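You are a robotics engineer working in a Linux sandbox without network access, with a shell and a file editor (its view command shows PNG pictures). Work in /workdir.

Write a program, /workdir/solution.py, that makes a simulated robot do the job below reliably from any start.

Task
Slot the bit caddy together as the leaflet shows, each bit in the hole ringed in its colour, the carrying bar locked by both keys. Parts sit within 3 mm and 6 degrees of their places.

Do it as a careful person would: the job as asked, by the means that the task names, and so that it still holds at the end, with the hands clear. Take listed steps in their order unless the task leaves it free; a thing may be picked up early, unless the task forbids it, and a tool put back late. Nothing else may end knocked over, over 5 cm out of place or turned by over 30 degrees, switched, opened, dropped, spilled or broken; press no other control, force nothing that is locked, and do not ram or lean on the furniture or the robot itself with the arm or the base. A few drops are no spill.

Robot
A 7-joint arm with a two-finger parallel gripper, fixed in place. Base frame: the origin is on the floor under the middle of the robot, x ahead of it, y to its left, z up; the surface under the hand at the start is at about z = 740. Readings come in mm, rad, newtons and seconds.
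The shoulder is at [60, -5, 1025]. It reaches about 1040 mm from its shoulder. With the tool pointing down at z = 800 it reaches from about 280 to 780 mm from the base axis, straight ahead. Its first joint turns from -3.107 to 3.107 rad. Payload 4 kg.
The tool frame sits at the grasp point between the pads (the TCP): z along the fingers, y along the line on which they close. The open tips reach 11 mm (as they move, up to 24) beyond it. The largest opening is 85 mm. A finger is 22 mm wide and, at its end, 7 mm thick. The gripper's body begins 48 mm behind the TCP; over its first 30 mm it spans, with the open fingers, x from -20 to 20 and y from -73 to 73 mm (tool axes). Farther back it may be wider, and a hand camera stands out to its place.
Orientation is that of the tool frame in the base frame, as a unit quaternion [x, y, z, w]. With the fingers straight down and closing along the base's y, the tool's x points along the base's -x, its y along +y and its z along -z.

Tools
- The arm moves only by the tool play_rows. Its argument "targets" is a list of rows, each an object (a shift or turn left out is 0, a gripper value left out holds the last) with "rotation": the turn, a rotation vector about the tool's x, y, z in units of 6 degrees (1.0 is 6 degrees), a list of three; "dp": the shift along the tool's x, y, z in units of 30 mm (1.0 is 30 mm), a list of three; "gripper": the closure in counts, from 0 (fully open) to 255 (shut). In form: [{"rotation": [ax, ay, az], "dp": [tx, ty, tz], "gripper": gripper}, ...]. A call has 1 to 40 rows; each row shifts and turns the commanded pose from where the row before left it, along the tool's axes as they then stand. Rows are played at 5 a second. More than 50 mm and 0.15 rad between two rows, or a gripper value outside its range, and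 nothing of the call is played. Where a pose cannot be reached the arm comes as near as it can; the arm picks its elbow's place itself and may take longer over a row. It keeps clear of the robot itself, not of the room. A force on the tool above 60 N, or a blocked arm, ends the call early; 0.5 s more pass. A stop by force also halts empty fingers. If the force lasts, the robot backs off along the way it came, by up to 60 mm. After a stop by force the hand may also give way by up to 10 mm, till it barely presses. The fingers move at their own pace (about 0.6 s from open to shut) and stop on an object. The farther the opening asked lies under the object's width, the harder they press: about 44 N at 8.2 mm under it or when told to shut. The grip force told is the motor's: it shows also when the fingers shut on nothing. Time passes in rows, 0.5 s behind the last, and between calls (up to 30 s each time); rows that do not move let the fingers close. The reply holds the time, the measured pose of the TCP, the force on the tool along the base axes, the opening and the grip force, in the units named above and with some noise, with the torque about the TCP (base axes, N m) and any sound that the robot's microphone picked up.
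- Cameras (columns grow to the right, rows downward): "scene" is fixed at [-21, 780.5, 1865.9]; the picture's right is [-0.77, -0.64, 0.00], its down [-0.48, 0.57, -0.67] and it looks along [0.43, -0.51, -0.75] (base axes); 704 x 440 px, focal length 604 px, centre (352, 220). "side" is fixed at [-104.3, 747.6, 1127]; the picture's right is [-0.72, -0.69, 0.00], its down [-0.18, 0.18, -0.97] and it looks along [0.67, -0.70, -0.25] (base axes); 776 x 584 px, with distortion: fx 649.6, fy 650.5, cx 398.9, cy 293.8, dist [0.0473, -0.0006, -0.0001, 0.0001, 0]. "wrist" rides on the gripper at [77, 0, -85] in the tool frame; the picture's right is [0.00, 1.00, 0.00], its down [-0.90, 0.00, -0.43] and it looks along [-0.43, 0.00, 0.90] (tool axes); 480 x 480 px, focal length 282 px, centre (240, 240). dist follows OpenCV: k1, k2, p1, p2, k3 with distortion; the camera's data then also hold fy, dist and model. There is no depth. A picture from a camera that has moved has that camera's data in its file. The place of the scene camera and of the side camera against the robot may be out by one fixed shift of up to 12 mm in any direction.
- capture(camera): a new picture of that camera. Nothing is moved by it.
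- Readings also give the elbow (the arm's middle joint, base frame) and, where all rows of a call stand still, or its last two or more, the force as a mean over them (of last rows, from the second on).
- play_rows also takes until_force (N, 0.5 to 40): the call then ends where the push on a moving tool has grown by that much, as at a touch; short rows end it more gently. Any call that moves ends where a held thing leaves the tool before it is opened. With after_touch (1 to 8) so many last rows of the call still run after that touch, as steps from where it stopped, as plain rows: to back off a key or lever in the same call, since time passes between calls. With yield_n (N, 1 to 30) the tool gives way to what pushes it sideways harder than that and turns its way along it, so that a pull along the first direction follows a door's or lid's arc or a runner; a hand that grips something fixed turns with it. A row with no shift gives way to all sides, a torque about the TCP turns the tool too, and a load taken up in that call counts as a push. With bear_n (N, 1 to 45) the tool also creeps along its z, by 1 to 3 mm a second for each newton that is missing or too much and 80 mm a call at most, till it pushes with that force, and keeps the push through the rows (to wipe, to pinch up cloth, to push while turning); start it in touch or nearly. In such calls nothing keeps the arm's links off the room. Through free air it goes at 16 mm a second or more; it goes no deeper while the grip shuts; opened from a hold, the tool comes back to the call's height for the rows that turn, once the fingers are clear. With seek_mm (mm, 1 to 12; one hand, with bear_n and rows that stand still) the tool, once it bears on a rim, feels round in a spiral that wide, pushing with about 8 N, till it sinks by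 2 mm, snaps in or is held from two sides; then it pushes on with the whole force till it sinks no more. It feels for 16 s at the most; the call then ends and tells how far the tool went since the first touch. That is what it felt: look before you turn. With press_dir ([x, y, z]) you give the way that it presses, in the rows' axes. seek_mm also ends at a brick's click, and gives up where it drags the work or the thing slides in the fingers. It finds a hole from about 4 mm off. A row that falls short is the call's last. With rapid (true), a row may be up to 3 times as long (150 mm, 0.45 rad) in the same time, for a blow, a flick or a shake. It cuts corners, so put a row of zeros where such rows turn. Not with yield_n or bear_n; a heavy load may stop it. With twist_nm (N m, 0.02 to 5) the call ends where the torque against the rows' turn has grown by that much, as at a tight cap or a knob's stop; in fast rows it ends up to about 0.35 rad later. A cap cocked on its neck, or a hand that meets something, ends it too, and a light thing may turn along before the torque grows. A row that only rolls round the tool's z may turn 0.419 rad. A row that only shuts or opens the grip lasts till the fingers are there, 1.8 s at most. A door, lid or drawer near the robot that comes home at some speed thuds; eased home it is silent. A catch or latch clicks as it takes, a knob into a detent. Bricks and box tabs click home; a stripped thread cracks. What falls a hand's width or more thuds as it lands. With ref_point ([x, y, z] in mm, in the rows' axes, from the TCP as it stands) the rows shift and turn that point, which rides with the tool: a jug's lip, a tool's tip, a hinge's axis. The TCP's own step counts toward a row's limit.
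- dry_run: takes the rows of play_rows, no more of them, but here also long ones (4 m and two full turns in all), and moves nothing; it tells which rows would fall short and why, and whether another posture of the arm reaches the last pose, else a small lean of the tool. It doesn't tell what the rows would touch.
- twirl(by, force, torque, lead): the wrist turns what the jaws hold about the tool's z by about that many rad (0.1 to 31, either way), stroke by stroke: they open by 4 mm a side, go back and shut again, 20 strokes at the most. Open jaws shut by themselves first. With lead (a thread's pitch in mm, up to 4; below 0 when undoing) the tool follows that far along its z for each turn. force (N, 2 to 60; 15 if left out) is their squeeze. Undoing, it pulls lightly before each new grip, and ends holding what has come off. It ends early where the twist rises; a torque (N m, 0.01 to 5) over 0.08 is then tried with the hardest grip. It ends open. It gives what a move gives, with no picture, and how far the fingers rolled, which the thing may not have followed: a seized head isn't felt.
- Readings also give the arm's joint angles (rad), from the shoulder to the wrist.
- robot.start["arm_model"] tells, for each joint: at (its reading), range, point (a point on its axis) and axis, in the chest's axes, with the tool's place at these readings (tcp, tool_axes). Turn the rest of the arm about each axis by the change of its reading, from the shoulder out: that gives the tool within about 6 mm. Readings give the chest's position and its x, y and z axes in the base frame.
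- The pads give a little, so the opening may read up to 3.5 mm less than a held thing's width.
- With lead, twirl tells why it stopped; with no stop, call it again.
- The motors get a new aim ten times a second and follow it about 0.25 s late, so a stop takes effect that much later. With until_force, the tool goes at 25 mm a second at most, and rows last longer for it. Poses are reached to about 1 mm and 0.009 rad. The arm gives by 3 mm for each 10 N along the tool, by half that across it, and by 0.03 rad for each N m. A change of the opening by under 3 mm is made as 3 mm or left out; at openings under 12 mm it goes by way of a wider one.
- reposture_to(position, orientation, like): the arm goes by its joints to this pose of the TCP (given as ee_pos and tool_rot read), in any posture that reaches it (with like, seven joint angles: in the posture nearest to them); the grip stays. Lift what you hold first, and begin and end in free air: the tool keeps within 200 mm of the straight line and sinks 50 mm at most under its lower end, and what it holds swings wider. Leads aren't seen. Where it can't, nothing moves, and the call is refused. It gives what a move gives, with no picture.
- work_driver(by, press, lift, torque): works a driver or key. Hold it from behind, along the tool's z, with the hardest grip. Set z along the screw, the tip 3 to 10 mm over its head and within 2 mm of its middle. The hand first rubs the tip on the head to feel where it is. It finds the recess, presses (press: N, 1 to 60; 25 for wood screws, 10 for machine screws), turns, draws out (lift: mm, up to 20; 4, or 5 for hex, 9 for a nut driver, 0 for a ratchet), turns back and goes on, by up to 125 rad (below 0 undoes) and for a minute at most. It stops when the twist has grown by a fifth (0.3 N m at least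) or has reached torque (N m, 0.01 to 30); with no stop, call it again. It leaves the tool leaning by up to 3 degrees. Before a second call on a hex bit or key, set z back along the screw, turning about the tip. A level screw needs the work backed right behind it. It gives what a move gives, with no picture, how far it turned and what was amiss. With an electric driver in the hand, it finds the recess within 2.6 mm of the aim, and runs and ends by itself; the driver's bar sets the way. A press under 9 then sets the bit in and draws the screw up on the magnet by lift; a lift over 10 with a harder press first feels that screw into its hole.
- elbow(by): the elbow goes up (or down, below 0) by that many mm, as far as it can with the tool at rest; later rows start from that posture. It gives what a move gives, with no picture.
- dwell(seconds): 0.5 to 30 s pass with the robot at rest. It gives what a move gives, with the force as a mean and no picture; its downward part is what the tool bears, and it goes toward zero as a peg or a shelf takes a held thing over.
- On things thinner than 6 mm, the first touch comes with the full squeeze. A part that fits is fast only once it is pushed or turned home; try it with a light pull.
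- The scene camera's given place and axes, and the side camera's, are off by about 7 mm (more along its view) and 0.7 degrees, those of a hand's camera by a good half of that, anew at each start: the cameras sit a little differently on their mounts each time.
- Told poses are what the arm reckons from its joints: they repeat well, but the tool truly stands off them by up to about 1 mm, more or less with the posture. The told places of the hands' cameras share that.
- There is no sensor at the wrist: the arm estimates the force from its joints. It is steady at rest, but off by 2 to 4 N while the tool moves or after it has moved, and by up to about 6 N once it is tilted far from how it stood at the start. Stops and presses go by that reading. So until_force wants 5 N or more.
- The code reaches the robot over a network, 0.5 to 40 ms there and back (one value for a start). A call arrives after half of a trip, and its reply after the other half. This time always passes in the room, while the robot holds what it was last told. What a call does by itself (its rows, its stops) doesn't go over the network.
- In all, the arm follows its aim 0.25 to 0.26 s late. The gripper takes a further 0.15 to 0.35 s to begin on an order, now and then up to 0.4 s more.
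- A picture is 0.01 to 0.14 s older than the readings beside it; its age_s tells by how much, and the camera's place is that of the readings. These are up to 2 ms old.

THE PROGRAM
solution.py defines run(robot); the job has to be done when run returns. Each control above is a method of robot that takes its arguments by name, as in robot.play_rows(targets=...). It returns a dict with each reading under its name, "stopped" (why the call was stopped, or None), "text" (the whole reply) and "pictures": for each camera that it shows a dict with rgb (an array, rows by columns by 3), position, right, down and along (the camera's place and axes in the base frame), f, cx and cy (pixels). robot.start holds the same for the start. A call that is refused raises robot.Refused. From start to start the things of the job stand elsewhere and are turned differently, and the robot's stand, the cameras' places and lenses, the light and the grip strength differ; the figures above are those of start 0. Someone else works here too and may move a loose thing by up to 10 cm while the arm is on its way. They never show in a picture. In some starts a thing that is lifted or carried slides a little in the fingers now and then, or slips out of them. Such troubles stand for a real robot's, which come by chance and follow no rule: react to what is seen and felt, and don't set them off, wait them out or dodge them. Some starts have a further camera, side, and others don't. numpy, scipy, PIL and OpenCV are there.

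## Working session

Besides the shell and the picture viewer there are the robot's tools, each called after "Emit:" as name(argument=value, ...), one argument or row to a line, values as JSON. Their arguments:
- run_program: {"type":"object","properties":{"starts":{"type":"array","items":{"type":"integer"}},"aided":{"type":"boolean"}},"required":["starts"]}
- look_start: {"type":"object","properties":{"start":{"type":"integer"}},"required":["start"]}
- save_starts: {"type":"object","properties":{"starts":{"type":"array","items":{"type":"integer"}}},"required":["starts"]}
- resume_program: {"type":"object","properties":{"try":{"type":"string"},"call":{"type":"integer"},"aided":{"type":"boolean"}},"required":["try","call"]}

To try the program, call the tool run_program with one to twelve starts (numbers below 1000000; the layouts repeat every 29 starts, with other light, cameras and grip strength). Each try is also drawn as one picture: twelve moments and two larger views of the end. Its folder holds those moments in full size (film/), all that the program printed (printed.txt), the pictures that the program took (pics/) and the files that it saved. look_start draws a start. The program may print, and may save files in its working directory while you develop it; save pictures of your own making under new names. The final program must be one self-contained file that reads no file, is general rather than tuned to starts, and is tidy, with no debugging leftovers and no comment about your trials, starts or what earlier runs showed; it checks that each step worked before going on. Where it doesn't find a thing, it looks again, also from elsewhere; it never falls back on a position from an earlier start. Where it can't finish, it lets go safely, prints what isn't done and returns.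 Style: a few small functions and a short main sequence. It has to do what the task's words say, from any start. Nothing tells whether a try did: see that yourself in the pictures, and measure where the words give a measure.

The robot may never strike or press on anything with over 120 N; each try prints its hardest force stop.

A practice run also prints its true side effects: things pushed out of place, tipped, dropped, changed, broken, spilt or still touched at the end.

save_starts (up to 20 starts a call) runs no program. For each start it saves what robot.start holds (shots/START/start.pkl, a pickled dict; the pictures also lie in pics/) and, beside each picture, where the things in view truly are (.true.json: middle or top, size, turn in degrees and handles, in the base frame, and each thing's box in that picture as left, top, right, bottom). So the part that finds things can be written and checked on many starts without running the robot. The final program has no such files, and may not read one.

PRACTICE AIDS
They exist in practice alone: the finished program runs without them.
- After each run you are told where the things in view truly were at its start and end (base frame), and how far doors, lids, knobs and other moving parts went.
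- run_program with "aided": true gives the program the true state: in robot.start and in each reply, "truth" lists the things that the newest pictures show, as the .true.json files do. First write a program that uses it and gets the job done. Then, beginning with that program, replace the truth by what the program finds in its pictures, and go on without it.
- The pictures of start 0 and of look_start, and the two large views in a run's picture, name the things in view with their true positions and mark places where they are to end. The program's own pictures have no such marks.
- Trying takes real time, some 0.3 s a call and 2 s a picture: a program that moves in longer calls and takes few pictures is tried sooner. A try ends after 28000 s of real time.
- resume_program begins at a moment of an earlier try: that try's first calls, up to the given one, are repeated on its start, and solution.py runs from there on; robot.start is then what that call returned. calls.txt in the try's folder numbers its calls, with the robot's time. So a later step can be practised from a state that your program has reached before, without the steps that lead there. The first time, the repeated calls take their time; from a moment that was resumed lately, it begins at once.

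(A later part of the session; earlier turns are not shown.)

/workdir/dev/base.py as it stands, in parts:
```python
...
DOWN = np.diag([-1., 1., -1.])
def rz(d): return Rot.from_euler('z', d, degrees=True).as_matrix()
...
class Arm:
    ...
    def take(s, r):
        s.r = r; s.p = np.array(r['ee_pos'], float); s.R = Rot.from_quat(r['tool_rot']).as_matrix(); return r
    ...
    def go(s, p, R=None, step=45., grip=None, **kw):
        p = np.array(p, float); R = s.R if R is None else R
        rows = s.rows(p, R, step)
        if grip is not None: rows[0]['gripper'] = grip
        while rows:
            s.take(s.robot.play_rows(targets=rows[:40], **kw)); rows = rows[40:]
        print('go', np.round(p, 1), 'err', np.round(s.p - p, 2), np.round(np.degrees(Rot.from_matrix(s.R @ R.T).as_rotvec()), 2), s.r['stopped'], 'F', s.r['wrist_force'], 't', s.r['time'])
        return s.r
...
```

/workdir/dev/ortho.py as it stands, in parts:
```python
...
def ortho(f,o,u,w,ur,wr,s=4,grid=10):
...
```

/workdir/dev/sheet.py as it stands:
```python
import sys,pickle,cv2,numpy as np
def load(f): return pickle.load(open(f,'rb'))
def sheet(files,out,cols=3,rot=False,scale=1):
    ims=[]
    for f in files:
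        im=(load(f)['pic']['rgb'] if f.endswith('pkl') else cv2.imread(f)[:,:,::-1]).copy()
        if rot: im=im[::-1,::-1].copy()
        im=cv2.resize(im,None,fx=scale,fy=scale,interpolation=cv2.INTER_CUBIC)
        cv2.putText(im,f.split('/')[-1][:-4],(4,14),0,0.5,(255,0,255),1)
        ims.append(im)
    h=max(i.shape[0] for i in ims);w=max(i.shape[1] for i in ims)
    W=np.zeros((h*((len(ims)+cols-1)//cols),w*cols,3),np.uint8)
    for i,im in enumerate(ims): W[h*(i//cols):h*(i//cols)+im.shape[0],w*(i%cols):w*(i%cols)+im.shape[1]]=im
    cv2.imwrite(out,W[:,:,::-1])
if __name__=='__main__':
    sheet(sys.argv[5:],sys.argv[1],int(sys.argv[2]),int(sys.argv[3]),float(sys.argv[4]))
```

View /workdir/pics/a.png

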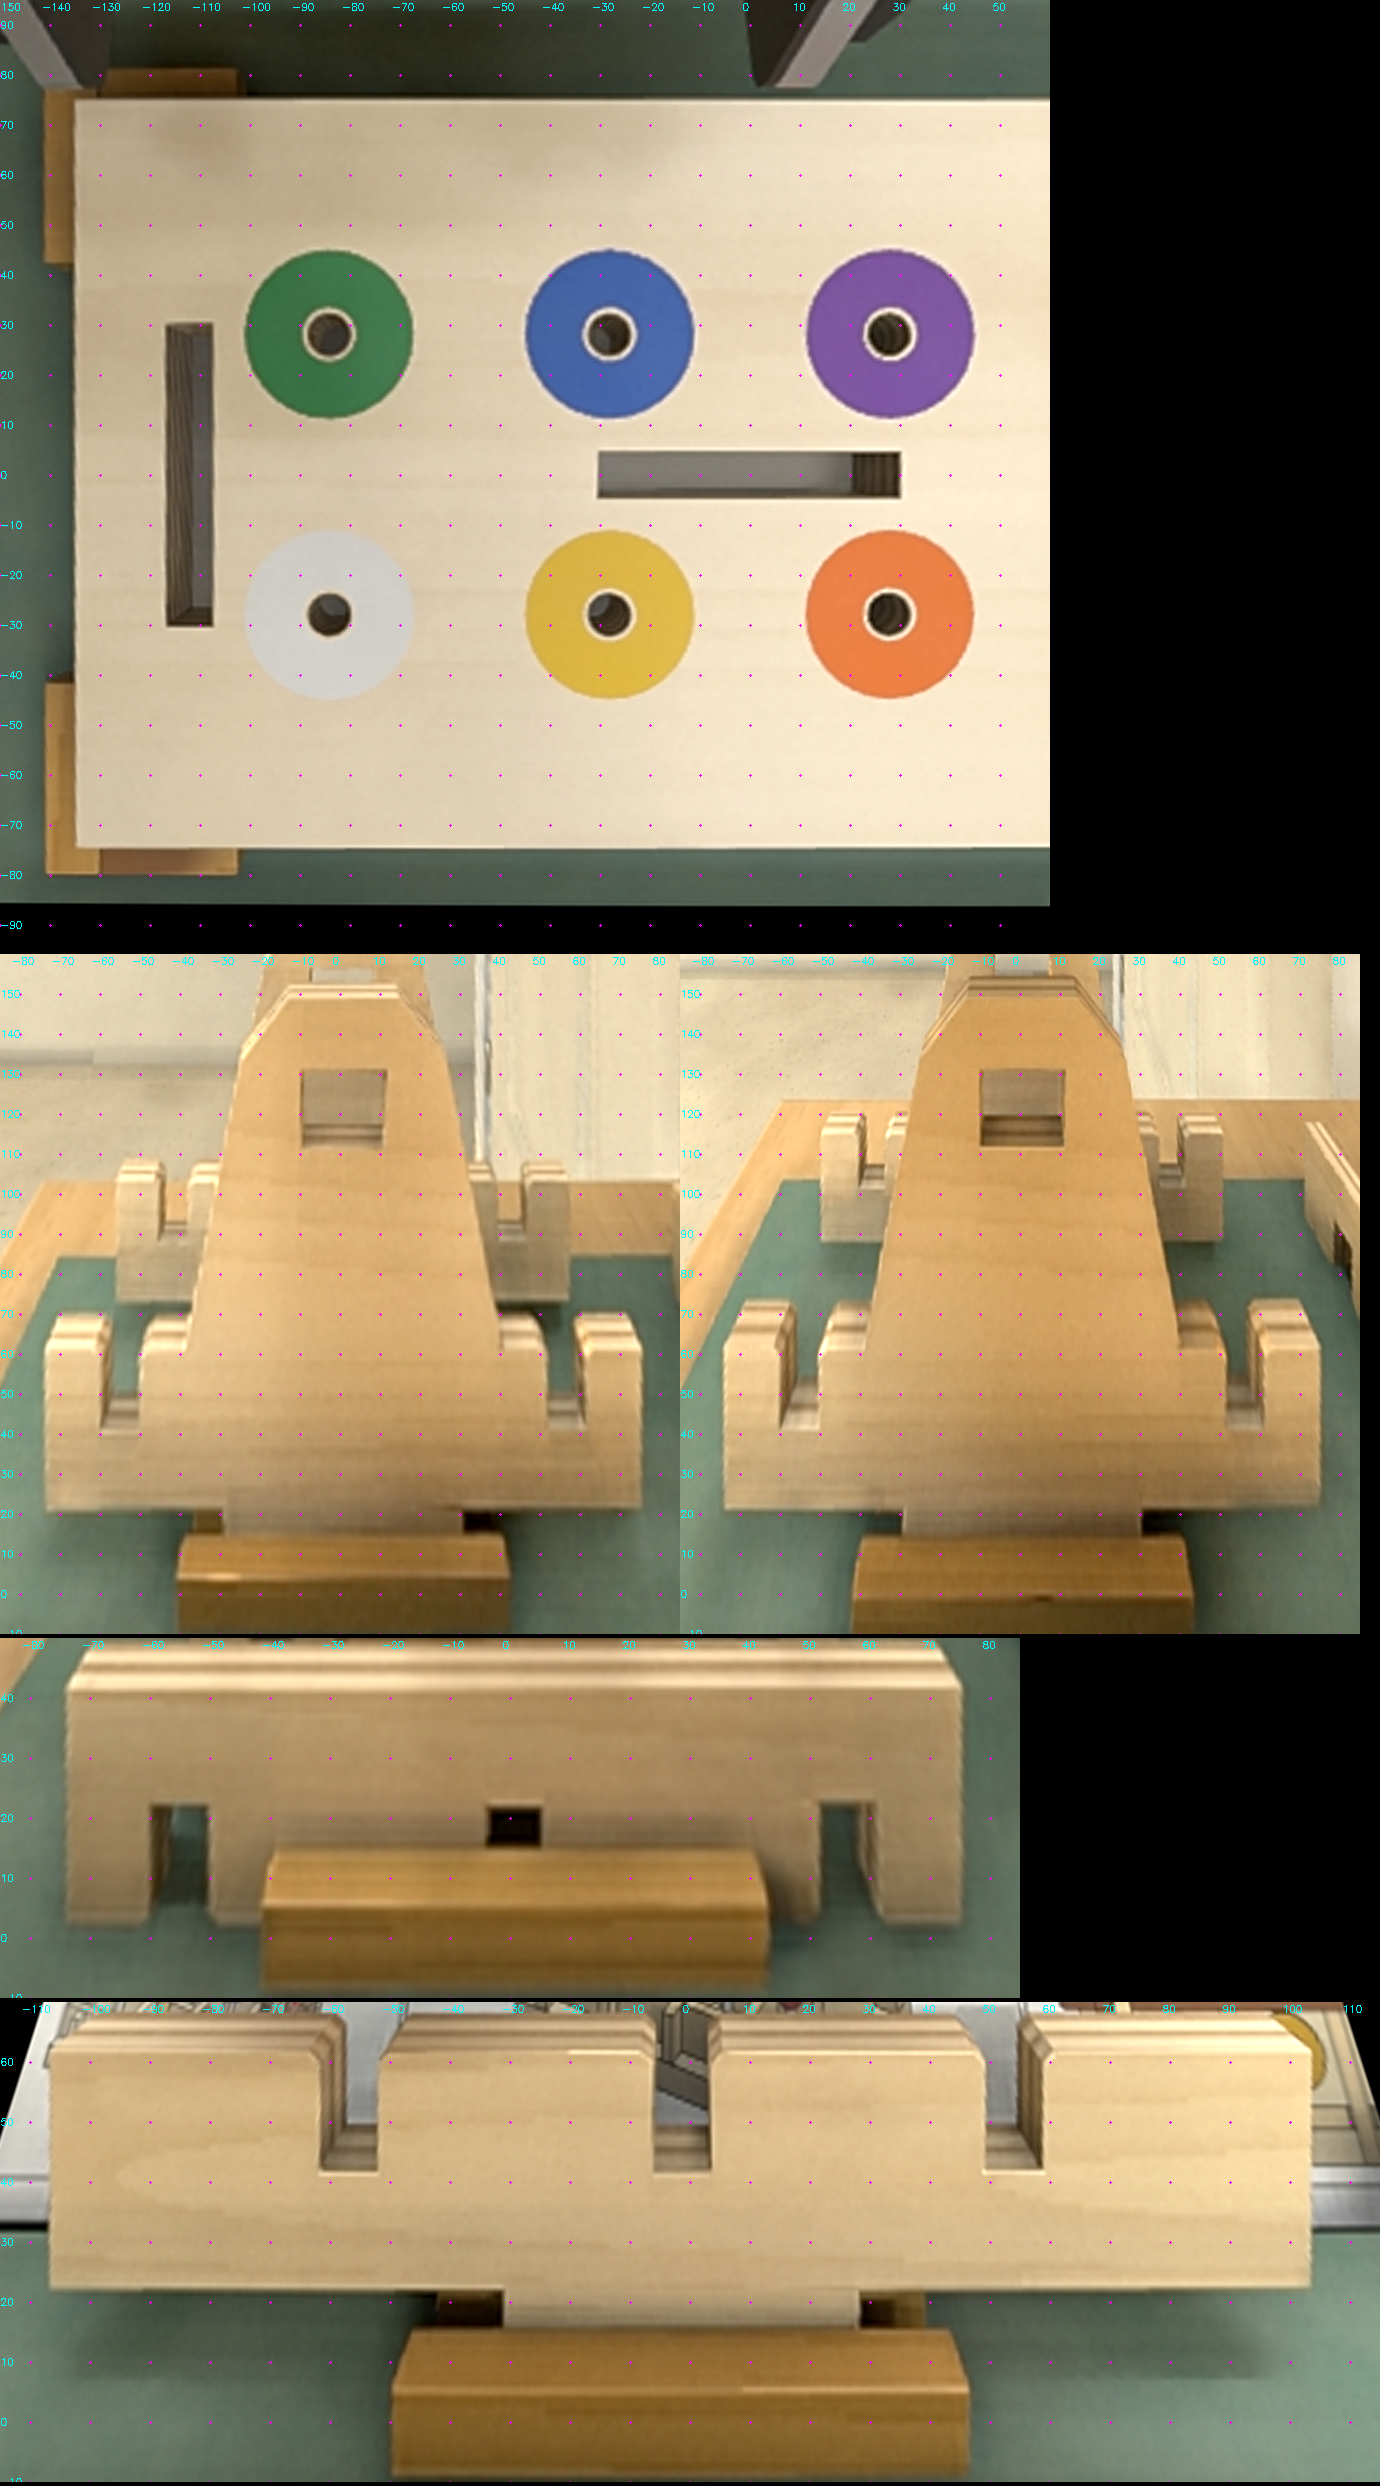

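```bash
cd /workdir
cat dev/base.py > solution.py; cat >> solution.py <<'E'
def run(robot):
    a = Arm(robot)
    log = open('log.txt', 'w')
    def show(tag):
        print(tag, a.r['time'], a.r['ee_pos'], np.round(np.degrees(Rot.from_matrix(a.R @ R.T).as_rotvec()), 2), a.r['tool_rot'], a.r['wrist_force'], a.r['joint angles'], file=log)
    def step(d, n=1, rot=(0,0,0), **kw):
        a.take(robot.play_rows(targets=[{'dp': (R.T @ np.array(d) / 30).tolist(), 'rotation': list(rot)}] * n, **kw)); show(f'{d} x{n} {rot} {kw}')
    R = rz(90) @ DOWN
    a.go([550, 0, 900], R); show('arr')
    for i in range(3): step((0, 0, 0))
    a.take(robot.dwell(seconds=2)); show('dwell')
    r = robot.capture(camera='wrist'); print({k: v for k, v in r.items() if k != 'pictures'}, {k: v for k, v in r['pictures']['wrist'].items() if k != 'rgb'}, file=log)
    for i in range(6): step((0.2, 0, 0))
    for i in range(6): step((-0.2, 0, 0))
    for i in range(4): step((0, 0.5, 0))
    for i in range(4): step((0, -0.5, 0))
    for i in range(3): step((0, 0, -10)); step((0, 0, 0))
    for i in range(3): step((0, 0, 10))
    step((0, 0, -3), 10); step((0, 0, 3), 10); step((0, 0, -30), until_force=6); step((0, 0, 30))
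    step((40, 0, 0), 3); step((0, 0, 0)); step((-40, 0, 0), 3); step((0, 0, 0)); step((0, 0, 0))
    print(robot.dry_run(targets=[{'dp': [0, 20, 0]}]), file=log)
    print(robot.dry_run(targets=[{'dp': [0, 2, 0]}]), file=log)
    print([m for m in dir(robot) if not m.startswith('_')], file=log)
    for g in (50, 100, 150, 180, 200, 215, 230, 255, 0):
        a.take(robot.play_rows(targets=[{'gripper': g}])); print(g, a.r['width'], a.r['grasp_force'], a.r['time'], file=log)
    log.close()
E
```

```text
(no output)
```

Emit:
run_program(
  starts=[0],
)

```text
start 0: the program ran to its end; ended at 52 s after 55 calls; force stops 0; side effects: none; picture: runs/006_start0/film.png
truly, at the start (base frame, mm): gable end middle [495.0, 460.0, 826.0], turned 0.0 degrees; long side rail middle [620.0, 345.0, 772.0], turned -90.0 degrees; gable end middle [495.0, 405.0, 826.0], turned 0.0 degrees; long side rail middle [680.0, 345.0, 772.0], turned -90.0 degrees; tenoned rail middle [683.0, 35.0, 782.0], turned -90.0 degrees; cross divider middle [495.0, 350.0, 772.0], turned 0.0 degrees; cross divider middle [495.0, 297.0, 772.0], turned 0.0 degrees; cross divider middle [495.0, 244.0, 772.0], turned 0.0 degrees; white boring bit middle [615.0, -244.0, 795.0], turned -90.0 degrees; yellow boring bit middle [545.0, -306.0, 795.0], turned -90.0 degrees; orange boring bit middle [615.0, -368.0, 795.0], turned -90.0 degrees; red boring bit middle [545.0, -182.0, 795.0], turned -90.0 degrees; green boring bit middle [552.0, -408.0, 760.0], turned -100.0 degrees; blue boring bit middle [670.0, -160.0, 761.0], turned 137.0 degrees; purple boring bit middle [545.0, -244.0, 795.0], turned -90.0 degrees; black boring bit middle [615.0, -306.0, 795.0], turned -90.0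 degrees
truly, at the end (base frame, mm): gable end middle [495.0, 460.0, 826.0], turned 0.0 degrees; long side rail middle [620.0, 345.0, 772.0], turned -90.0 degrees; gable end middle [495.0, 405.0, 826.0], turned 0.0 degrees; long side rail middle [680.0, 345.0, 772.0], turned -90.0 degrees; tenoned rail middle [683.0, 35.0, 782.0], turned -90.0 degrees; cross divider middle [495.0, 350.0, 772.0], turned 0.0 degrees; cross divider middle [495.0, 297.0, 772.0], turned 0.0 degrees; cross divider middle [495.0, 244.0, 772.0], turned 0.0 degrees; white boring bit middle [615.0, -244.0, 795.0], turned -90.0 degrees; yellow boring bit middle [545.0, -306.0, 795.0], turned -90.0 degrees; orange boring bit middle [615.0, -368.0, 795.0], turned -90.0 degrees; red boring bit middle [545.0, -182.0, 795.0], turned -90.0 degrees; green boring bit middle [552.0, -408.0, 760.0], turned -100.0 degrees; blue boring bit middle [670.0, -160.0, 761.0], turned 137.0 degrees; purple boring bit middle [545.0, -244.0, 795.0], turned -90.0 degrees; black boring bit middle [615.0, -306.0, 795.0], turned -90.0 degrees
go [550.   0. 900.] err [0.2 0.2 0.1] [-0.08  0.41  0.16] None F [-0.2, -1.9, -0.7] t 3.0
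```

```bash
cd /workdir; cat runs/006*/log.txt
```

```text
arr 3.0 [550.2, 0.2, 900.1] [-0.08  0.41  0.16] [0.708, -0.706, -0.002, 0.003] [-0.2, -1.9, -0.7] [0.136, 0.572, 0.215, 1.574, -0.134, 1.016, -1.452]
(0, 0, 0) x1 (0, 0, 0) {} 3.7 [550.1, -0.2, 900.2] [0.   0.32 0.  ] [-0.707, 0.707, 0.002, -0.002] [-0.2, -2.0, -0.7] [0.134, 0.571, 0.215, 1.576, -0.136, 1.014, -1.452]
(0, 0, 0) x1 (0, 0, 0) {} 4.4 [550.2, -0.2, 900.3] [0.   0.32 0.  ] [-0.707, 0.707, 0.002, -0.002] [-0.3, -2.0, -0.7] [0.134, 0.571, 0.215, 1.576, -0.136, 1.014, -1.452]
(0, 0, 0) x1 (0, 0, 0) {} 5.2 [550.2, -0.2, 900.3] [0.   0.32 0.  ] [-0.707, 0.707, 0.002, -0.002] [-0.2, -2.0, -0.7] [0.134, 0.571, 0.215, 1.576, -0.136, 1.014, -1.452]
dwell 7.7 [550.2, -0.2, 900.3] [0.   0.32 0.  ] [-0.707, 0.707, 0.002, -0.002] [-0.2, -1.9, -0.7] [0.134, 0.571, 0.215, 1.576, -0.136, 1.014, -1.452]
{'stopped': None, 'text': 'taken', 'taken': ''} {'position': array([551.1, -76.6, 985.9]), 'right': array([-1.0e+00, -1.0e-04,  4.6e-03]), 'down': array([0.0019, 0.9031, 0.4296]), 'along': array([-0.0042,  0.4296, -0.9031]), 'f': 282.3, 'cx': 240.0, 'cy': 240.0, 'age_s': 0.023}
(0.2, 0, 0) x1 (0, 0, 0) {} 8.4 [550.2, -0.2, 900.3] [0.   0.32 0.  ] [-0.707, 0.707, 0.002, -0.002] [-0.2, -2.0, -0.7] [0.134, 0.571, 0.215, 1.576, -0.136, 1.014, -1.452]
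(0.2, 0, 0) x1 (0, 0, 0) {} 9.2 [550.2, -0.2, 900.3] [0.   0.32 0.  ] [-0.707, 0.707, 0.002, -0.002] [-0.2, -2.0, -0.6] [0.134, 0.571, 0.215, 1.576, -0.136, 1.014, -1.452]
(0.2, 0, 0) x1 (0, 0, 0) {} 9.9 [550.2, -0.2, 900.3] [0.   0.32 0.  ] [-0.707, 0.707, 0.002, -0.002] [-0.3, -2.0, -0.7] [0.134, 0.571, 0.215, 1.576, -0.136, 1.014, -1.452]
(0.2, 0, 0) x1 (0, 0, 0) {} 10.6 [550.5, -0.0, 900.4] [0.   0.32 0.  ] [-0.707, 0.707, 0.002, -0.002] [-0.6, -1.8, -0.7] [0.134, 0.571, 0.215, 1.574, -0.136, 1.016, -1.452]
(0.2, 0, 0) x1 (0, 0, 0) {} 11.3 [550.8, 0.4, 900.4] [0.   0.32 0.  ] [-0.707, 0.707, 0.002, -0.002] [0.1, -1.8, -0.7] [0.136, 0.572, 0.215, 1.573, -0.136, 1.016, -1.454]
(0.2, 0, 0) x1 (0, 0, 0) {} 12.0 [550.8, 0.4, 900.5] [0.   0.32 0.  ] [-0.707, 0.707, 0.002, -0.002] [0.2, -1.8, -0.7] [0.136, 0.572, 0.215, 1.573, -0.136, 1.016, -1.454]
(-0.2, 0, 0) x1 (0, 0, 0) {} 12.8 [550.8, 0.4, 900.5] [0.   0.32 0.  ] [-0.707, 0.707, 0.002, -0.002] [0.1, -1.8, -0.7] [0.136, 0.572, 0.215, 1.573, -0.136, 1.016, -1.454]
(-0.2, 0, 0) x1 (0, 0, 0) {} 13.5 [550.8, 0.4, 900.5] [0.   0.32 0.  ] [-0.707, 0.707, 0.002, -0.002] [0.0, -1.9, -0.7] [0.136, 0.572, 0.215, 1.573, -0.136, 1.016, -1.454]
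(-0.2, 0, 0) x1 (0, 0, 0) {} 14.2 [550.8, 0.4, 900.5] [0.   0.32 0.  ] [-0.707, 0.707, 0.002, -0.002] [0.1, -1.9, -0.7] [0.136, 0.572, 0.215, 1.573, -0.136, 1.016, -1.454]
(-0.2, 0, 0) x1 (0, 0, 0) {} 14.9 [549.9, -0.3, 900.5] [0.   0.32 0.  ] [-0.707, 0.707, 0.002, -0.002] [0.6, -1.7, -0.3] [0.134, 0.571, 0.215, 1.576, -0.136, 1.014, -1.452]
(-0.2, 0, 0) x1 (0, 0, 0) {} 15.7 [550.0, -0.2, 900.5] [0.   0.32 0.  ] [-0.707, 0.707, 0.002, -0.002] [0.5, -1.6, -0.3] [0.134, 0.571, 0.215, 1.576, -0.136, 1.014, -1.452]
(-0.2, 0, 0) x1 (0, 0, 0) {} 16.4 [550.0, -0.2, 900.5] [0.   0.32 0.  ] [-0.707, 0.707, 0.002, -0.002] [0.4, -1.7, -0.3] [0.134, 0.571, 0.215, 1.576, -0.136, 1.014, -1.452]
(0, 0.5, 0) x1 (0, 0, 0) {} 17.1 [550.0, -0.2, 900.5] [0.   0.32 0.  ] [-0.707, 0.707, 0.002, -0.002] [0.6, -1.7, -0.3] [0.134, 0.571, 0.215, 1.576, -0.136, 1.014, -1.452]
(0, 0.5, 0) x1 (0, 0, 0) {} 17.8 [550.1, 1.3, 900.5] [0.   0.32 0.  ] [-0.707, 0.707, 0.002, -0.002] [0.6, -1.3, 0.1] [0.138, 0.571, 0.215, 1.576, -0.136, 1.014, -1.454]
(0, 0.5, 0) x1 (0, 0, 0) {} 18.6 [550.0, 1.3, 900.2] [0.   0.32 0.  ] [-0.707, 0.707, 0.002, -0.002] [0.8, -1.4, 0.2] [0.138, 0.572, 0.215, 1.576, -0.136, 1.014, -1.454]
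(0, 0.5, 0) x1 (0, 0, 0) {} 19.3 [549.5, 1.9, 900.0] [0.   0.32 0.  ] [-0.707, 0.707, 0.002, -0.002] [0.6, -1.4, 0.1] [0.14, 0.571, 0.215, 1.58, -0.136, 1.012, -1.456]
(0, -0.5, 0) x1 (0, 0, 0) {} 20.0 [550.1, 1.3, 900.3] [0.   0.32 0.  ] [-0.707, 0.707, 0.002, -0.002] [0.6, -1.0, -0.1] [0.136, 0.571, 0.215, 1.576, -0.136, 1.014, -1.454]
(0, -0.5, 0) x1 (0, 0, 0) {} 20.7 [550.1, 1.3, 900.0] [0.   0.32 0.  ] [-0.707, 0.707, 0.002, -0.002] [0.7, -1.1, -0.1] [0.138, 0.571, 0.215, 1.576, -0.136, 1.014, -1.454]
(0, -0.5, 0) x1 (0, 0, 0) {} 21.4 [550.1, 1.3, 900.1] [0.   0.32 0.  ] [-0.707, 0.707, 0.002, -0.002] [0.6, -1.0, -0.1] [0.138, 0.571, 0.215, 1.576, -0.136, 1.014, -1.454]
(0, -0.5, 0) x1 (0, 0, 0) {} 22.2 [550.0, -0.2, 900.1] [0.   0.32 0.  ] [-0.707, 0.707, 0.002, -0.002] [0.4, -0.7, -0.2] [0.134, 0.571, 0.215, 1.576, -0.136, 1.014, -1.45]
(0, 0, -10) x1 (0, 0, 0) {} 22.9 [549.5, 0.3, 890.6] [0.08 0.41 0.  ] [-0.707, 0.707, 0.003, -0.002] [1.7, -1.6, -0.5] [0.134, 0.583, 0.213, 1.592, -0.14, 0.988, -1.449]
(0, 0, 0) x1 (0, 0, 0) {} 23.6 [549.3, -0.2, 890.4] [0.   0.32 0.  ] [-0.707, 0.707, 0.002, -0.002] [1.6, -1.5, -0.5] [0.134, 0.583, 0.213, 1.592, -0.14, 0.986, -1.449]
(0, 0, -10) x1 (0, 0, 0) {} 24.3 [549.8, 0.1, 880.3] [0.08 0.41 0.  ] [-0.707, 0.707, 0.003, -0.002] [0.9, -1.6, -0.4] [0.133, 0.599, 0.211, 1.602, -0.143, 0.963, -1.445]
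(0, 0, 0) x1 (0, 0, 0) {} 25.1 [549.7, 0.1, 880.7] [0.   0.32 0.  ] [0.707, -0.707, -0.002, 0.002] [0.9, -1.6, -0.4] [0.133, 0.597, 0.211, 1.602, -0.143, 0.962, -1.445]
(0, 0, -10) x1 (0, 0, 0) {} 25.8 [549.8, -0.1, 870.3] [0.   0.49 0.  ] [0.707, -0.707, -0.003, 0.003] [0.8, -1.0, -0.1] [0.131, 0.613, 0.209, 1.614, -0.148, 0.937, -1.442]
(0, 0, 0) x1 (0, 0, 0) {} 26.5 [549.9, -0.1, 870.6] [0.   0.32 0.  ] [0.707, -0.707, -0.002, 0.002] [1.0, -1.0, 0.2] [0.131, 0.611, 0.209, 1.614, -0.148, 0.935, -1.442]
(0, 0, 10) x1 (0, 0, 0) {} 27.2 [549.7, 0.1, 880.3] [0.   0.32 0.  ] [0.707, -0.707, -0.002, 0.002] [0.0, -0.4, -0.3] [0.133, 0.597, 0.213, 1.606, -0.145, 0.96, -1.443]
(0, 0, 10) x1 (0, 0, 0) {} 28.0 [549.1, -0.0, 890.6] [0.   0.32 0.  ] [0.707, -0.707, -0.002, 0.002] [0.9, -0.7, -0.9] [0.136, 0.583, 0.216, 1.593, -0.141, 0.986, -1.447]
(0, 0, 10) x1 (0, 0, 0) {} 28.7 [550.4, -0.0, 900.5] [0.   0.32 0.  ] [0.707, -0.707, -0.002, 0.002] [0.3, -0.2, -1.3] [0.136, 0.571, 0.218, 1.574, -0.138, 1.016, -1.45]
(0, 0, -3) x10 (0, 0, 0) {} 31.2 [549.8, 0.2, 870.1] [-0.08  0.41  0.  ] [0.707, -0.707, -0.002, 0.003] [-0.2, -0.3, -0.7] [0.133, 0.613, 0.213, 1.614, -0.15, 0.937, -1.44]
(0, 0, 3) x10 (0, 0, 0) {} 33.7 [550.3, -0.1, 900.5] [0.   0.32 0.  ] [0.707, -0.707, -0.002, 0.002] [0.7, -1.6, -2.4] [0.14, 0.571, 0.222, 1.576, -0.14, 1.014, -1.449]
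(0, 0, -30) x1 (0, 0, 0) {'until_force': 6} 35.5 [549.7, -0.1, 870.1] [0.   0.32 0.  ] [0.707, -0.707, -0.002, 0.002] [1.8, -0.4, 0.1] [0.134, 0.613, 0.216, 1.616, -0.154, 0.935, -1.436]
(0, 0, 30) x1 (0, 0, 0) {} 36.2 [549.6, 0.0, 900.5] [0.   0.16 0.  ] [-0.707, 0.707, 0.001, -0.001] [-0.2, -0.6, -0.3] [0.143, 0.567, 0.225, 1.583, -0.141, 1.009, -1.445]
(40, 0, 0) x3 (0, 0, 0) {} 37.3 [670.2, 0.0, 900.0] [-0.08  0.41  0.  ] [-0.707, 0.707, 0.002, -0.003] [0.8, -1.1, 0.3] [0.099, 0.84, 0.229, 1.052, -0.176, 1.274, -1.464]
(0, 0, 0) x1 (0, 0, 0) {} 38.0 [669.9, 0.1, 900.3] [0.08 0.08 0.  ] [0.707, -0.707, -0.001, 0.0] [0.9, -0.8, 0.4] [0.101, 0.836, 0.229, 1.061, -0.176, 1.265, -1.463]
(-40, 0, 0) x3 (0, 0, 0) {} 39.9 [551.3, 0.2, 900.4] [0.08 0.08 0.  ] [0.707, -0.707, -0.001, 0.0] [1.5, -0.7, -0.9] [0.133, 0.571, 0.213, 1.576, -0.134, 1.011, -1.452]
(0, 0, 0) x1 (0, 0, 0) {} 41.4 [549.7, 0.3, 900.2] [0.08 0.08 0.  ] [0.707, -0.707, -0.001, 0.0] [1.3, -0.5, -0.6] [0.134, 0.567, 0.213, 1.583, -0.134, 1.007, -1.452]
(0, 0, 0) x1 (0, 0, 0) {} 42.1 [549.8, 0.3, 900.4] [0.08 0.08 0.  ] [0.707, -0.707, -0.001, 0.0] [1.2, -0.6, -0.7] [0.134, 0.567, 0.213, 1.581, -0.134, 1.007, -1.452]
{'stopped': None, 'text': 'would fall short: row 1 (row 1: joint 4 at its end (1 is at the shoulder); short by 266.0 mm and 0.0 rad; no clear posture reaches the last pose from here; it does with the tool turned by [0.0, -0.524, 0.0] rad about the base axes)', 'would fall short': 'row 1 (row 1: joint 4 at its end (1 is at the shoulder); short by 266.0 mm and 0.0 rad; no clear posture reaches the last pose from here; it does with the tool turned by [0.0, -0.524, 0.0] rad about the base axes)', 'pictures': {}}
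{'stopped': None, 'text': 'every row is in reach', 'every row is in reach': '', 'pictures': {}}
['Refused', 'start']
50 68.4 0.0 43.3
100 52.4 0.1 44.2
150 35.1 0.0 45.3
180 25.3 0.1 46.5
200 18.4 0.0 47.6
215 13.1 0.1 48.5
230 8.4 0.0 49.6
255 0.0 35.7 50.8
0 85.1 0.1 52.3
```

```bash
cd /workdir
cat > dev/base.py <<'E'
import numpy as np, cv2, pickle, time
from scipy.spatial.transform import Rotation as Rot
DOWN = np.diag([-1., 1., -1.])
LOG = open('log.txt', 'w', buffering=1)
def log(*a): print(*a, file=LOG)
np.set_printoptions(suppress=True, linewidth=200)
def rz(d): return Rot.from_euler('z', d, degrees=True).as_matrix()
def ry(d): return Rot.from_euler('y', d, degrees=True).as_matrix()
def rx(d): return Rot.from_euler('x', d, degrees=True).as_matrix()
def counts(w): return int(np.clip(round((85.3 - w) * 3), 0, 255))
class Arm:
    def __init__(s, robot):
        s.robot = robot; s.take(robot.start); s.sync()
    def sync(s): s.cp, s.cR = s.p.copy(), s.R.copy()
    def take(s, r):
        s.r = r; s.p = np.array(r['ee_pos'], float); s.R = Rot.from_quat(r['tool_rot']).as_matrix(); return r
    def rows(s, p, R, step=45., turn=0.14):
        p0, R0 = s.cp, s.cR
        rv = Rot.from_matrix(R0.T @ R).as_rotvec()
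        n = int(max(1, np.ceil(np.linalg.norm(p - p0) / step), np.ceil(np.linalg.norm(rv) / turn)))
        s.cp, s.cR = p, R
        return [{'dp': ((R0 @ Rot.from_rotvec(rv * i / n).as_matrix()).T @ (p - p0) / n / 30).tolist(), 'rotation': (rv / n / np.radians(6)).tolist()} for i in range(n)]
    def show(s, tag=''):
        extra = {k: v for k, v in s.r.items() if k not in ('stopped', 'text', 'time', 'ee_pos', 'tool_rot', 'wrist_force', 'moment', 'width', 'grasp_force', 'joint angles', 'elbow', "joints allow a turn about the tool's z of", 'chest position', 'chest axes', 'truth', 'pictures')}
        log(f"{s.r['time']:.1f}", tag, s.p, 'err', np.round(s.p - s.cp, 1), np.round(np.degrees(Rot.from_matrix(s.R @ s.cR.T).as_rotvec()), 1), 'F', s.r['wrist_force'], 'w', s.r['width'], s.r['stopped'] or '', extra or '')
    def go(s, p, R=None, step=45., grip=None, tag='go', **kw):
        p = np.array(p, float); R = s.cR if R is None else R
        rows = s.rows(p, R, step)
        if grip is not None: rows[0]['gripper'] = counts(grip)
        while rows:
            s.take(s.robot.play_rows(targets=rows[:40], **kw)); rows = rows[40:]
        s.show(tag)
        if np.linalg.norm(s.p - s.cp) > 3 or s.r['stopped']: s.sync()
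        return s.r
    def grip(s, w):
        s.take(s.robot.play_rows(targets=[{'gripper': counts(w)}])); s.show(f"grip {s.r['grasp_force']}")
    def snap(s, name, cam='wrist'):
        r = s.robot.capture(camera=cam); pic = r['pictures'][cam]
        pickle.dump({'pic': pic, 'p': s.p, 'R': s.R, 'w': s.r['width'], 'truth': r.get('truth')}, open(f'{name}.pkl', 'wb'))
        return pic
E
cat dev/base.py > solution.py; cat >> solution.py <<'E'
def run(robot):
    a = Arm(robot)
    a.go([500, 0, 1050], rz(90) @ DOWN)
    R = rz(180) @ DOWN
    a.go([495, 405, 960], R, grip=26); a.snap('g_above')
    a.go([495, 405, 752 + 124], step=20); a.snap('g_open')
    a.grip(0); a.snap('g_shut')
    a.go([495, 405, 752 + 124 + 30], step=10)
    a.go([495, 405, 752 + 124 + 70]); a.snap('g_lift'); a.snap('g_side', 'side')
    top = 776 + 124
    a.go([550, 147, top + 30]); a.go([550, 147, top + 4]); a.snap('g_pre')
    for dx, dy in ((0, 0), (0, 1), (0, -1), (1, 0), (-1, 0), (0, 2), (0, -2), (2, 0)):
        a.go([550 + dx, 147 + dy, top + 4], tag=f'--- {dx} {dy}')
        a.go([550 + dx, 147 + dy, top - 24], step=2, until_force=6, tag='down')
        a.go([a.cp[0], a.cp[1], top + 4], tag='up')
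    for dx, dy in ((2, 2), (-2, -1.5), (0, 3)):
        a.go([550 + dx, 147 + dy, top + 2], tag=f'--- seek {dx} {dy}')
        a.take(robot.play_rows(targets=[{}] * 3, bear_n=10, seek_mm=4)); a.show('seek'); a.sync()
        a.go([a.cp[0], a.cp[1], top + 4], tag='up')
    a.go([550, 147, top + 2])
    a.take(robot.play_rows(targets=[{}] * 3, bear_n=10, seek_mm=4)); a.show('seek'); a.sync()
    a.snap('g_in')
    a.grip(26); a.go(a.cp + [0, 0, 80]); a.snap('g_done')
E
```

```text
(no output)
```

Emit:
run_program(
  starts=[0],
)

```text
start 0: the program ran to its end; ended at 97 s after 53 calls; force stops 0; side effects: none; picture: runs/007_start0/film.png
truly, at the start (base frame, mm): gable end middle [495.0, 460.0, 826.0], turned 0.0 degrees; long side rail middle [620.0, 345.0, 772.0], turned -90.0 degrees; gable end middle [495.0, 405.0, 826.0], turned 0.0 degrees; long side rail middle [680.0, 345.0, 772.0], turned -90.0 degrees; tenoned rail middle [683.0, 35.0, 782.0], turned -90.0 degrees; cross divider middle [495.0, 350.0, 772.0], turned 0.0 degrees; cross divider middle [495.0, 297.0, 772.0], turned 0.0 degrees; cross divider middle [495.0, 244.0, 772.0], turned 0.0 degrees; white boring bit middle [615.0, -244.0, 795.0], turned -90.0 degrees; yellow boring bit middle [545.0, -306.0, 795.0], turned -90.0 degrees; orange boring bit middle [615.0, -368.0, 795.0], turned -90.0 degrees; red boring bit middle [545.0, -182.0, 795.0], turned -90.0 degrees; green boring bit middle [552.0, -408.0, 760.0], turned -100.0 degrees; blue boring bit middle [670.0, -160.0, 761.0], turned 137.0 degrees; purple boring bit middle [545.0, -244.0, 795.0], turned -90.0 degrees; black boring bit middle [615.0, -306.0, 795.0], turned -90.0 degrees
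truly, at the end (base frame, mm): gable end middle [495.0, 460.0, 826.0], turned 0.0 degrees; long side rail middle [620.0, 345.0, 772.0], turned -90.0 degrees; gable end middle [550.0, 147.0, 830.0], turned 0.0 degrees; long side rail middle [680.0, 345.0, 772.0], turned -90.0 degrees; tenoned rail middle [683.0, 35.0, 782.0], turned -90.0 degrees; cross divider middle [495.0, 350.0, 772.0], turned 0.0 degrees; cross divider middle [495.0, 297.0, 772.0], turned 0.0 degrees; cross divider middle [495.0, 244.0, 772.0], turned 0.0 degrees; white boring bit middle [615.0, -244.0, 795.0], turned -90.0 degrees; yellow boring bit middle [545.0, -306.0, 795.0], turned -90.0 degrees; orange boring bit middle [615.0, -368.0, 795.0], turned -90.0 degrees; red boring bit middle [545.0, -182.0, 795.0], turned -90.0 degrees; green boring bit middle [552.0, -408.0, 760.0], turned -100.0 degrees; blue boring bit middle [670.0, -160.0, 761.0], turned 137.0 degrees; purple boring bit middle [545.0, -244.0, 795.0], turned -90.0 degrees; black boring bit middle [615.0, -306.0, 795.0], turned -90.0 degrees
```

```bash
cd /workdir; cat runs/007*/log.txt; python3 dev/sheet.py pics/a.png 4 0 1 runs/007*/g_{above,open,shut,lift,pre,in,done}.pkl; python3 - <<'E'
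import pickle,cv2,glob
d=pickle.load(open(glob.glob('/workdir/runs/007*/g_side.pkl')[0],'rb'))['pic']['rgb']
a=cv2.imread('/workdir/pics/a.png'); c=cv2.resize(d[150:470,60:380,::-1],(480,480),interpolation=cv2.INTER_CUBIC)
a[480:,1440:]=c; cv2.imwrite('/workdir/pics/a.png',a)
E
```

```text
3.0 go [ 499.8    0.5 1050.6] err [-0.2  0.5  0.6] [-0.2  0.   0. ] F [-0.5, -1.7, -1.3] w 85.1  
6.6 go [495.7 403.7 961.5] err [ 0.7 -1.3  1.5] [-0.  -0.1 -0.2] F [-0.3, -1.1, 0.2] w 25.6  
8.9 go [495.1 405.  877.2] err [0.1 0.  1.2] [ 0.1 -0.1 -0.2] F [1.3, -0.7, 1.4] w 25.6  
10.1 grip 43.6 [495.1 405.  877.2] err [0.1 0.  1.2] [ 0.1 -0.1 -0.2] F [1.5, -0.7, 1.6] w 8.7  {'mean force': [1.41, -0.72, 1.48]}
11.3 go [495.2 404.7 906.8] err [ 0.2 -0.3  0.8] [-0.  -0.1 -0.2] F [1.4, 0.3, -0.4] w 8.7  
12.0 go [495.  404.6 946.6] err [ 0.  -0.4  0.6] [-0.  -0.1 -0.2] F [1.1, 0.0, -1.9] w 8.7  
13.8 go [549.8 147.5 930.7] err [-0.2  0.5  0.7] [ 0.2 -0.1 -0.1] F [1.0, 1.1, -0.1] w 8.7  
14.5 go [550.3 146.9 905.1] err [ 0.3 -0.1  1.1] [-0.  -0.1 -0.2] F [1.3, -0.4, -0.7] w 8.7  
15.3 --- 0 0 [550.4 146.8 904.6] err [ 0.4 -0.2  0.6] [-0.  -0.1 -0.2] F [1.5, -0.4, -0.7] w 8.7  {'mean force': [1.51, -0.29, -0.72]}
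18.7 down [550.1 147.2 881.6] err [0.1 0.2 5.6] [-0.  -0.1 -0.2] F [1.1, -1.0, 0.9] w 8.7 stopped in row 14: the force on the tool changed by as much as was asked; the commanded pose now lies on the row's line, as far along as the tool got {'stopped in row 14': "the force on the tool changed by as much as was asked; the commanded pose now lies on the row's line, as far along as the tool got"}
19.4 up [549.7 146.8 903.2] err [-0.4 -0.4 -0.8] [ 0.   0.1 -0. ] F [0.5, -1.4, -1.6] w 8.7  
20.2 --- 0 1 [550.1 147.  903.4] err [ 0.1 -1.  -0.6] [ 0.1 -0.   0. ] F [0.7, -1.2, -1.3] w 8.7  
23.6 down [550.3 147.1 881.6] err [ 0.3 -0.9  5.6] [0. 0. 0.] F [0.8, -1.0, -1.2] w 8.7 stopped in row 14: the force on the tool changed by as much as was asked; the commanded pose now lies on the row's line, as far along as the tool got {'stopped in row 14': "the force on the tool changed by as much as was asked; the commanded pose now lies on the row's line, as far along as the tool got"}
24.3 up [549.9 147.3 903.8] err [-0.4  0.2 -0.2] [0. 0. 0.] F [0.6, -1.3, -2.5] w 8.7  
25.0 --- 0 -1 [549.5 146.9 903.4] err [-0.5  0.9 -0.6] [0. 0. 0.] F [0.7, -1.0, -2.0] w 8.7  
28.3 down [549.7 146.7 881.6] err [-0.3  0.7  5.6] [0. 0. 0.] F [-0.2, -0.5, 0.8] w 8.7 stopped in row 14: the force on the tool changed by as much as was asked; the commanded pose now lies on the row's line, as far along as the tool got {'stopped in row 14': "the force on the tool changed by as much as was asked; the commanded pose now lies on the row's line, as far along as the tool got"}
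29.1 up [549.5 146.8 903.2] err [-0.2  0.1 -0.8] [ 0.   0.1 -0. ] F [-0.3, -1.3, -1.1] w 8.7  
29.8 --- 1 0 [551.5 146.7 903.8] err [ 0.5 -0.3 -0.2] [ 0.1 -0.   0. ] F [0.0, -1.1, -0.6] w 8.7  
33.2 down [550.5 146.8 881.5] err [-0.5 -0.2  5.5] [0. 0. 0.] F [0.3, -1.0, -0.6] w 8.7 stopped in row 14: the force on the tool changed by as much as was asked; the commanded pose now lies on the row's line, as far along as the tool got {'stopped in row 14': "the force on the tool changed by as much as was asked; the commanded pose now lies on the row's line, as far along as the tool got"}
33.9 up [551.6 146.8 903.7] err [ 1.1  0.  -0.3] [ 0.1 -0.   0. ] F [0.8, -1.5, -1.6] w 8.7  
34.6 --- -1 0 [550.2 147.  904.8] err [1.2 0.  0.8] [0. 0. 0.] F [0.8, -1.3, -1.4] w 8.7  
38.0 down [549.8 146.7 881.7] err [ 0.8 -0.3  5.7] [0. 0. 0.] F [0.3, -0.4, 0.2] w 8.7 stopped in row 14: the force on the tool changed by as much as was asked; the commanded pose now lies on the row's line, as far along as the tool got {'stopped in row 14': "the force on the tool changed by as much as was asked; the commanded pose now lies on the row's line, as far along as the tool got"}
38.8 up [549.1 146.6 904.2] err [-0.7 -0.1  0.2] [ 0.1 -0.   0. ] F [2.3, -1.5, -1.0] w 8.7  
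39.5 --- 0 2 [549.9 149.8 903.9] err [-0.1  0.8 -0.1] [ 0.1 -0.   0. ] F [2.1, -1.5, -0.6] w 8.7  
41.0 down [550.1 149.8 901. ] err [ 0.1  0.8 25. ] [0. 0. 0.] F [1.7, -1.6, 0.9] w 8.7 stopped in row 5: the force on the tool changed by as much as was asked; the commanded pose now lies on the row's line, as far along as the tool got {'stopped in row 5': "the force on the tool changed by as much as was asked; the commanded pose now lies on the row's line, as far along as the tool got"}
41.7 up [550.4 148.9 904.2] err [ 0.3 -0.9  0.2] [ 0.1 -0.   0. ] F [1.7, -0.6, -0.9] w 8.7  
42.4 --- 0 -2 [549.5 144.5 903.3] err [-0.5 -0.5 -0.7] [ 0.1 -0.   0. ] F [1.7, 0.2, -0.2] w 8.7  
43.9 down [549.9 144.7 901.2] err [-0.1 -0.3 25.2] [0. 0. 0.] F [1.5, -0.1, 0.7] w 8.7 stopped in row 5: the force on the tool changed by as much as was asked; the commanded pose now lies on the row's line, as far along as the tool got {'stopped in row 5': "the force on the tool changed by as much as was asked; the commanded pose now lies on the row's line, as far along as the tool got"}
44.6 up [549.7 145.  904. ] err [-0.2  0.3  0. ] [ 0.1 -0.   0. ] F [1.6, -0.5, -0.9] w 8.7  
45.4 --- 2 0 [552.  146.5 903.8] err [ 0.  -0.5 -0.2] [0. 0. 0.] F [1.5, -0.6, -1.0] w 8.7  
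46.8 down [551.6 146.8 901.1] err [-0.4 -0.2 25.1] [0. 0. 0.] F [0.9, -0.8, 0.3] w 8.7 stopped in row 4: the force on the tool changed by as much as was asked; the commanded pose now lies on the row's line, as far along as the tool got {'stopped in row 4': "the force on the tool changed by as much as was asked; the commanded pose now lies on the row's line, as far along as the tool got"}
47.5 up [551.6 146.8 904.2] err [0.  0.  0.2] [ 0.1 -0.   0. ] F [1.2, 0.0, -1.3] w 8.7  
48.2 --- seek 2 2 [552.6 149.  901.9] err [ 0.6  0.  -0.1] [0. 0. 0.] F [1.2, 0.0, -1.5] w 8.7  
65.3 seek [554.6 145.8 900.5] err [ 2.6 -3.2 -1.5] [ 0.3 -0.9  1. ] F [0.6, 1.5, 6.2] w 8.7  {'mean force': [0.55, -0.49, 6.73], 'the tool went since the first touch': [1.9, -3.5, -0.7]}
66.1 up [553.8 145.3 900.7] err [-0.8 -0.5 -3.3] [-0.   0.7  0. ] F [0.1, 0.9, 2.3] w 8.7  
66.8 --- seek -2 -1.5 [548.2 145.2 900.1] err [ 0.2 -0.3 -1.9] [ 0.1  0.1 -0.1] F [1.7, 1.5, -0.1] w 8.7  
70.7 seek [549.2 146.7 881.4] err [  1.2   1.2 -20.6] [-0.6  0.5 -0.5] F [1.0, 0.5, -0.1] w 8.7 stopped in row 3: it sank and bears again, or is held from two sides; the commanded pose is now the measured one {'mean force': [0.84, 0.73, 3.62], 'the tool went since the first touch': [1.2, 1.8, -19.0], 'stopped in row 3': 'it sank and bears again, or is held from two sides; the commanded pose is now the measured one'}
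71.4 up [549.1 146.6 904.4] err [-0.1 -0.1  0.4] [0. 0. 0.] F [-0.3, -0.3, -0.9] w 8.7  
72.1 --- seek 0 3 [549.5 150.3 901.6] err [-0.5  0.3 -0.4] [-0.1 -0.   0. ] F [-0.5, 0.1, -0.6] w 8.7  
87.1 seek [549.4 148.8 881.6] err [ -0.6  -1.2 -20.4] [-0.7 -0.  -0.2] F [-1.4, -1.7, -0.5] w 8.7 stopped in row 3: it sank and bears again, or is held from two sides; the commanded pose is now the measured one {'mean force': [0.27, -1.04, 6.37], 'the tool went since the first touch': [-0.9, -1.7, -19.5], 'stopped in row 3': 'it sank and bears again, or is held from two sides; the commanded pose is now the measured one'}
87.8 up [548.8 148.7 903.8] err [-0.6 -0.1 -0.2] [ 0.1  0.  -0. ] F [1.1, 0.1, -2.2] w 8.7  
88.6 go [550.  146.1 902. ] err [ 0.  -0.9  0. ] [ 0.1  0.  -0. ] F [0.8, 0.1, -2.1] w 8.7  
95.1 seek [550.4 148.7 881.5] err [  0.4   1.7 -20.5] [ 0.1 -0.1 -0.1] F [-0.6, 0.4, -1.2] w 8.7 stopped in row 3: it sank and bears again, or is held from two sides; the commanded pose is now the measured one {'mean force': [-0.73, -0.1, 4.77], 'the tool went since the first touch': [0.1, 2.3, -19.4], 'stopped in row 3': 'it sank and bears again, or is held from two sides; the commanded pose is now the measured one'}
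96.3 grip 0.0 [550.4 148.7 881.5] err [0. 0. 0.] [0. 0. 0.] F [-0.3, 0.5, -1.2] w 26.4  {'mean force': [-0.46, 0.46, -1.1]}
97.2 go [550.1 148.5 961.3] err [-0.3 -0.2 -0.2] [ 0.1 -0.1  0. ] F [-0.5, -1.2, -2.6] w 26.4  
```

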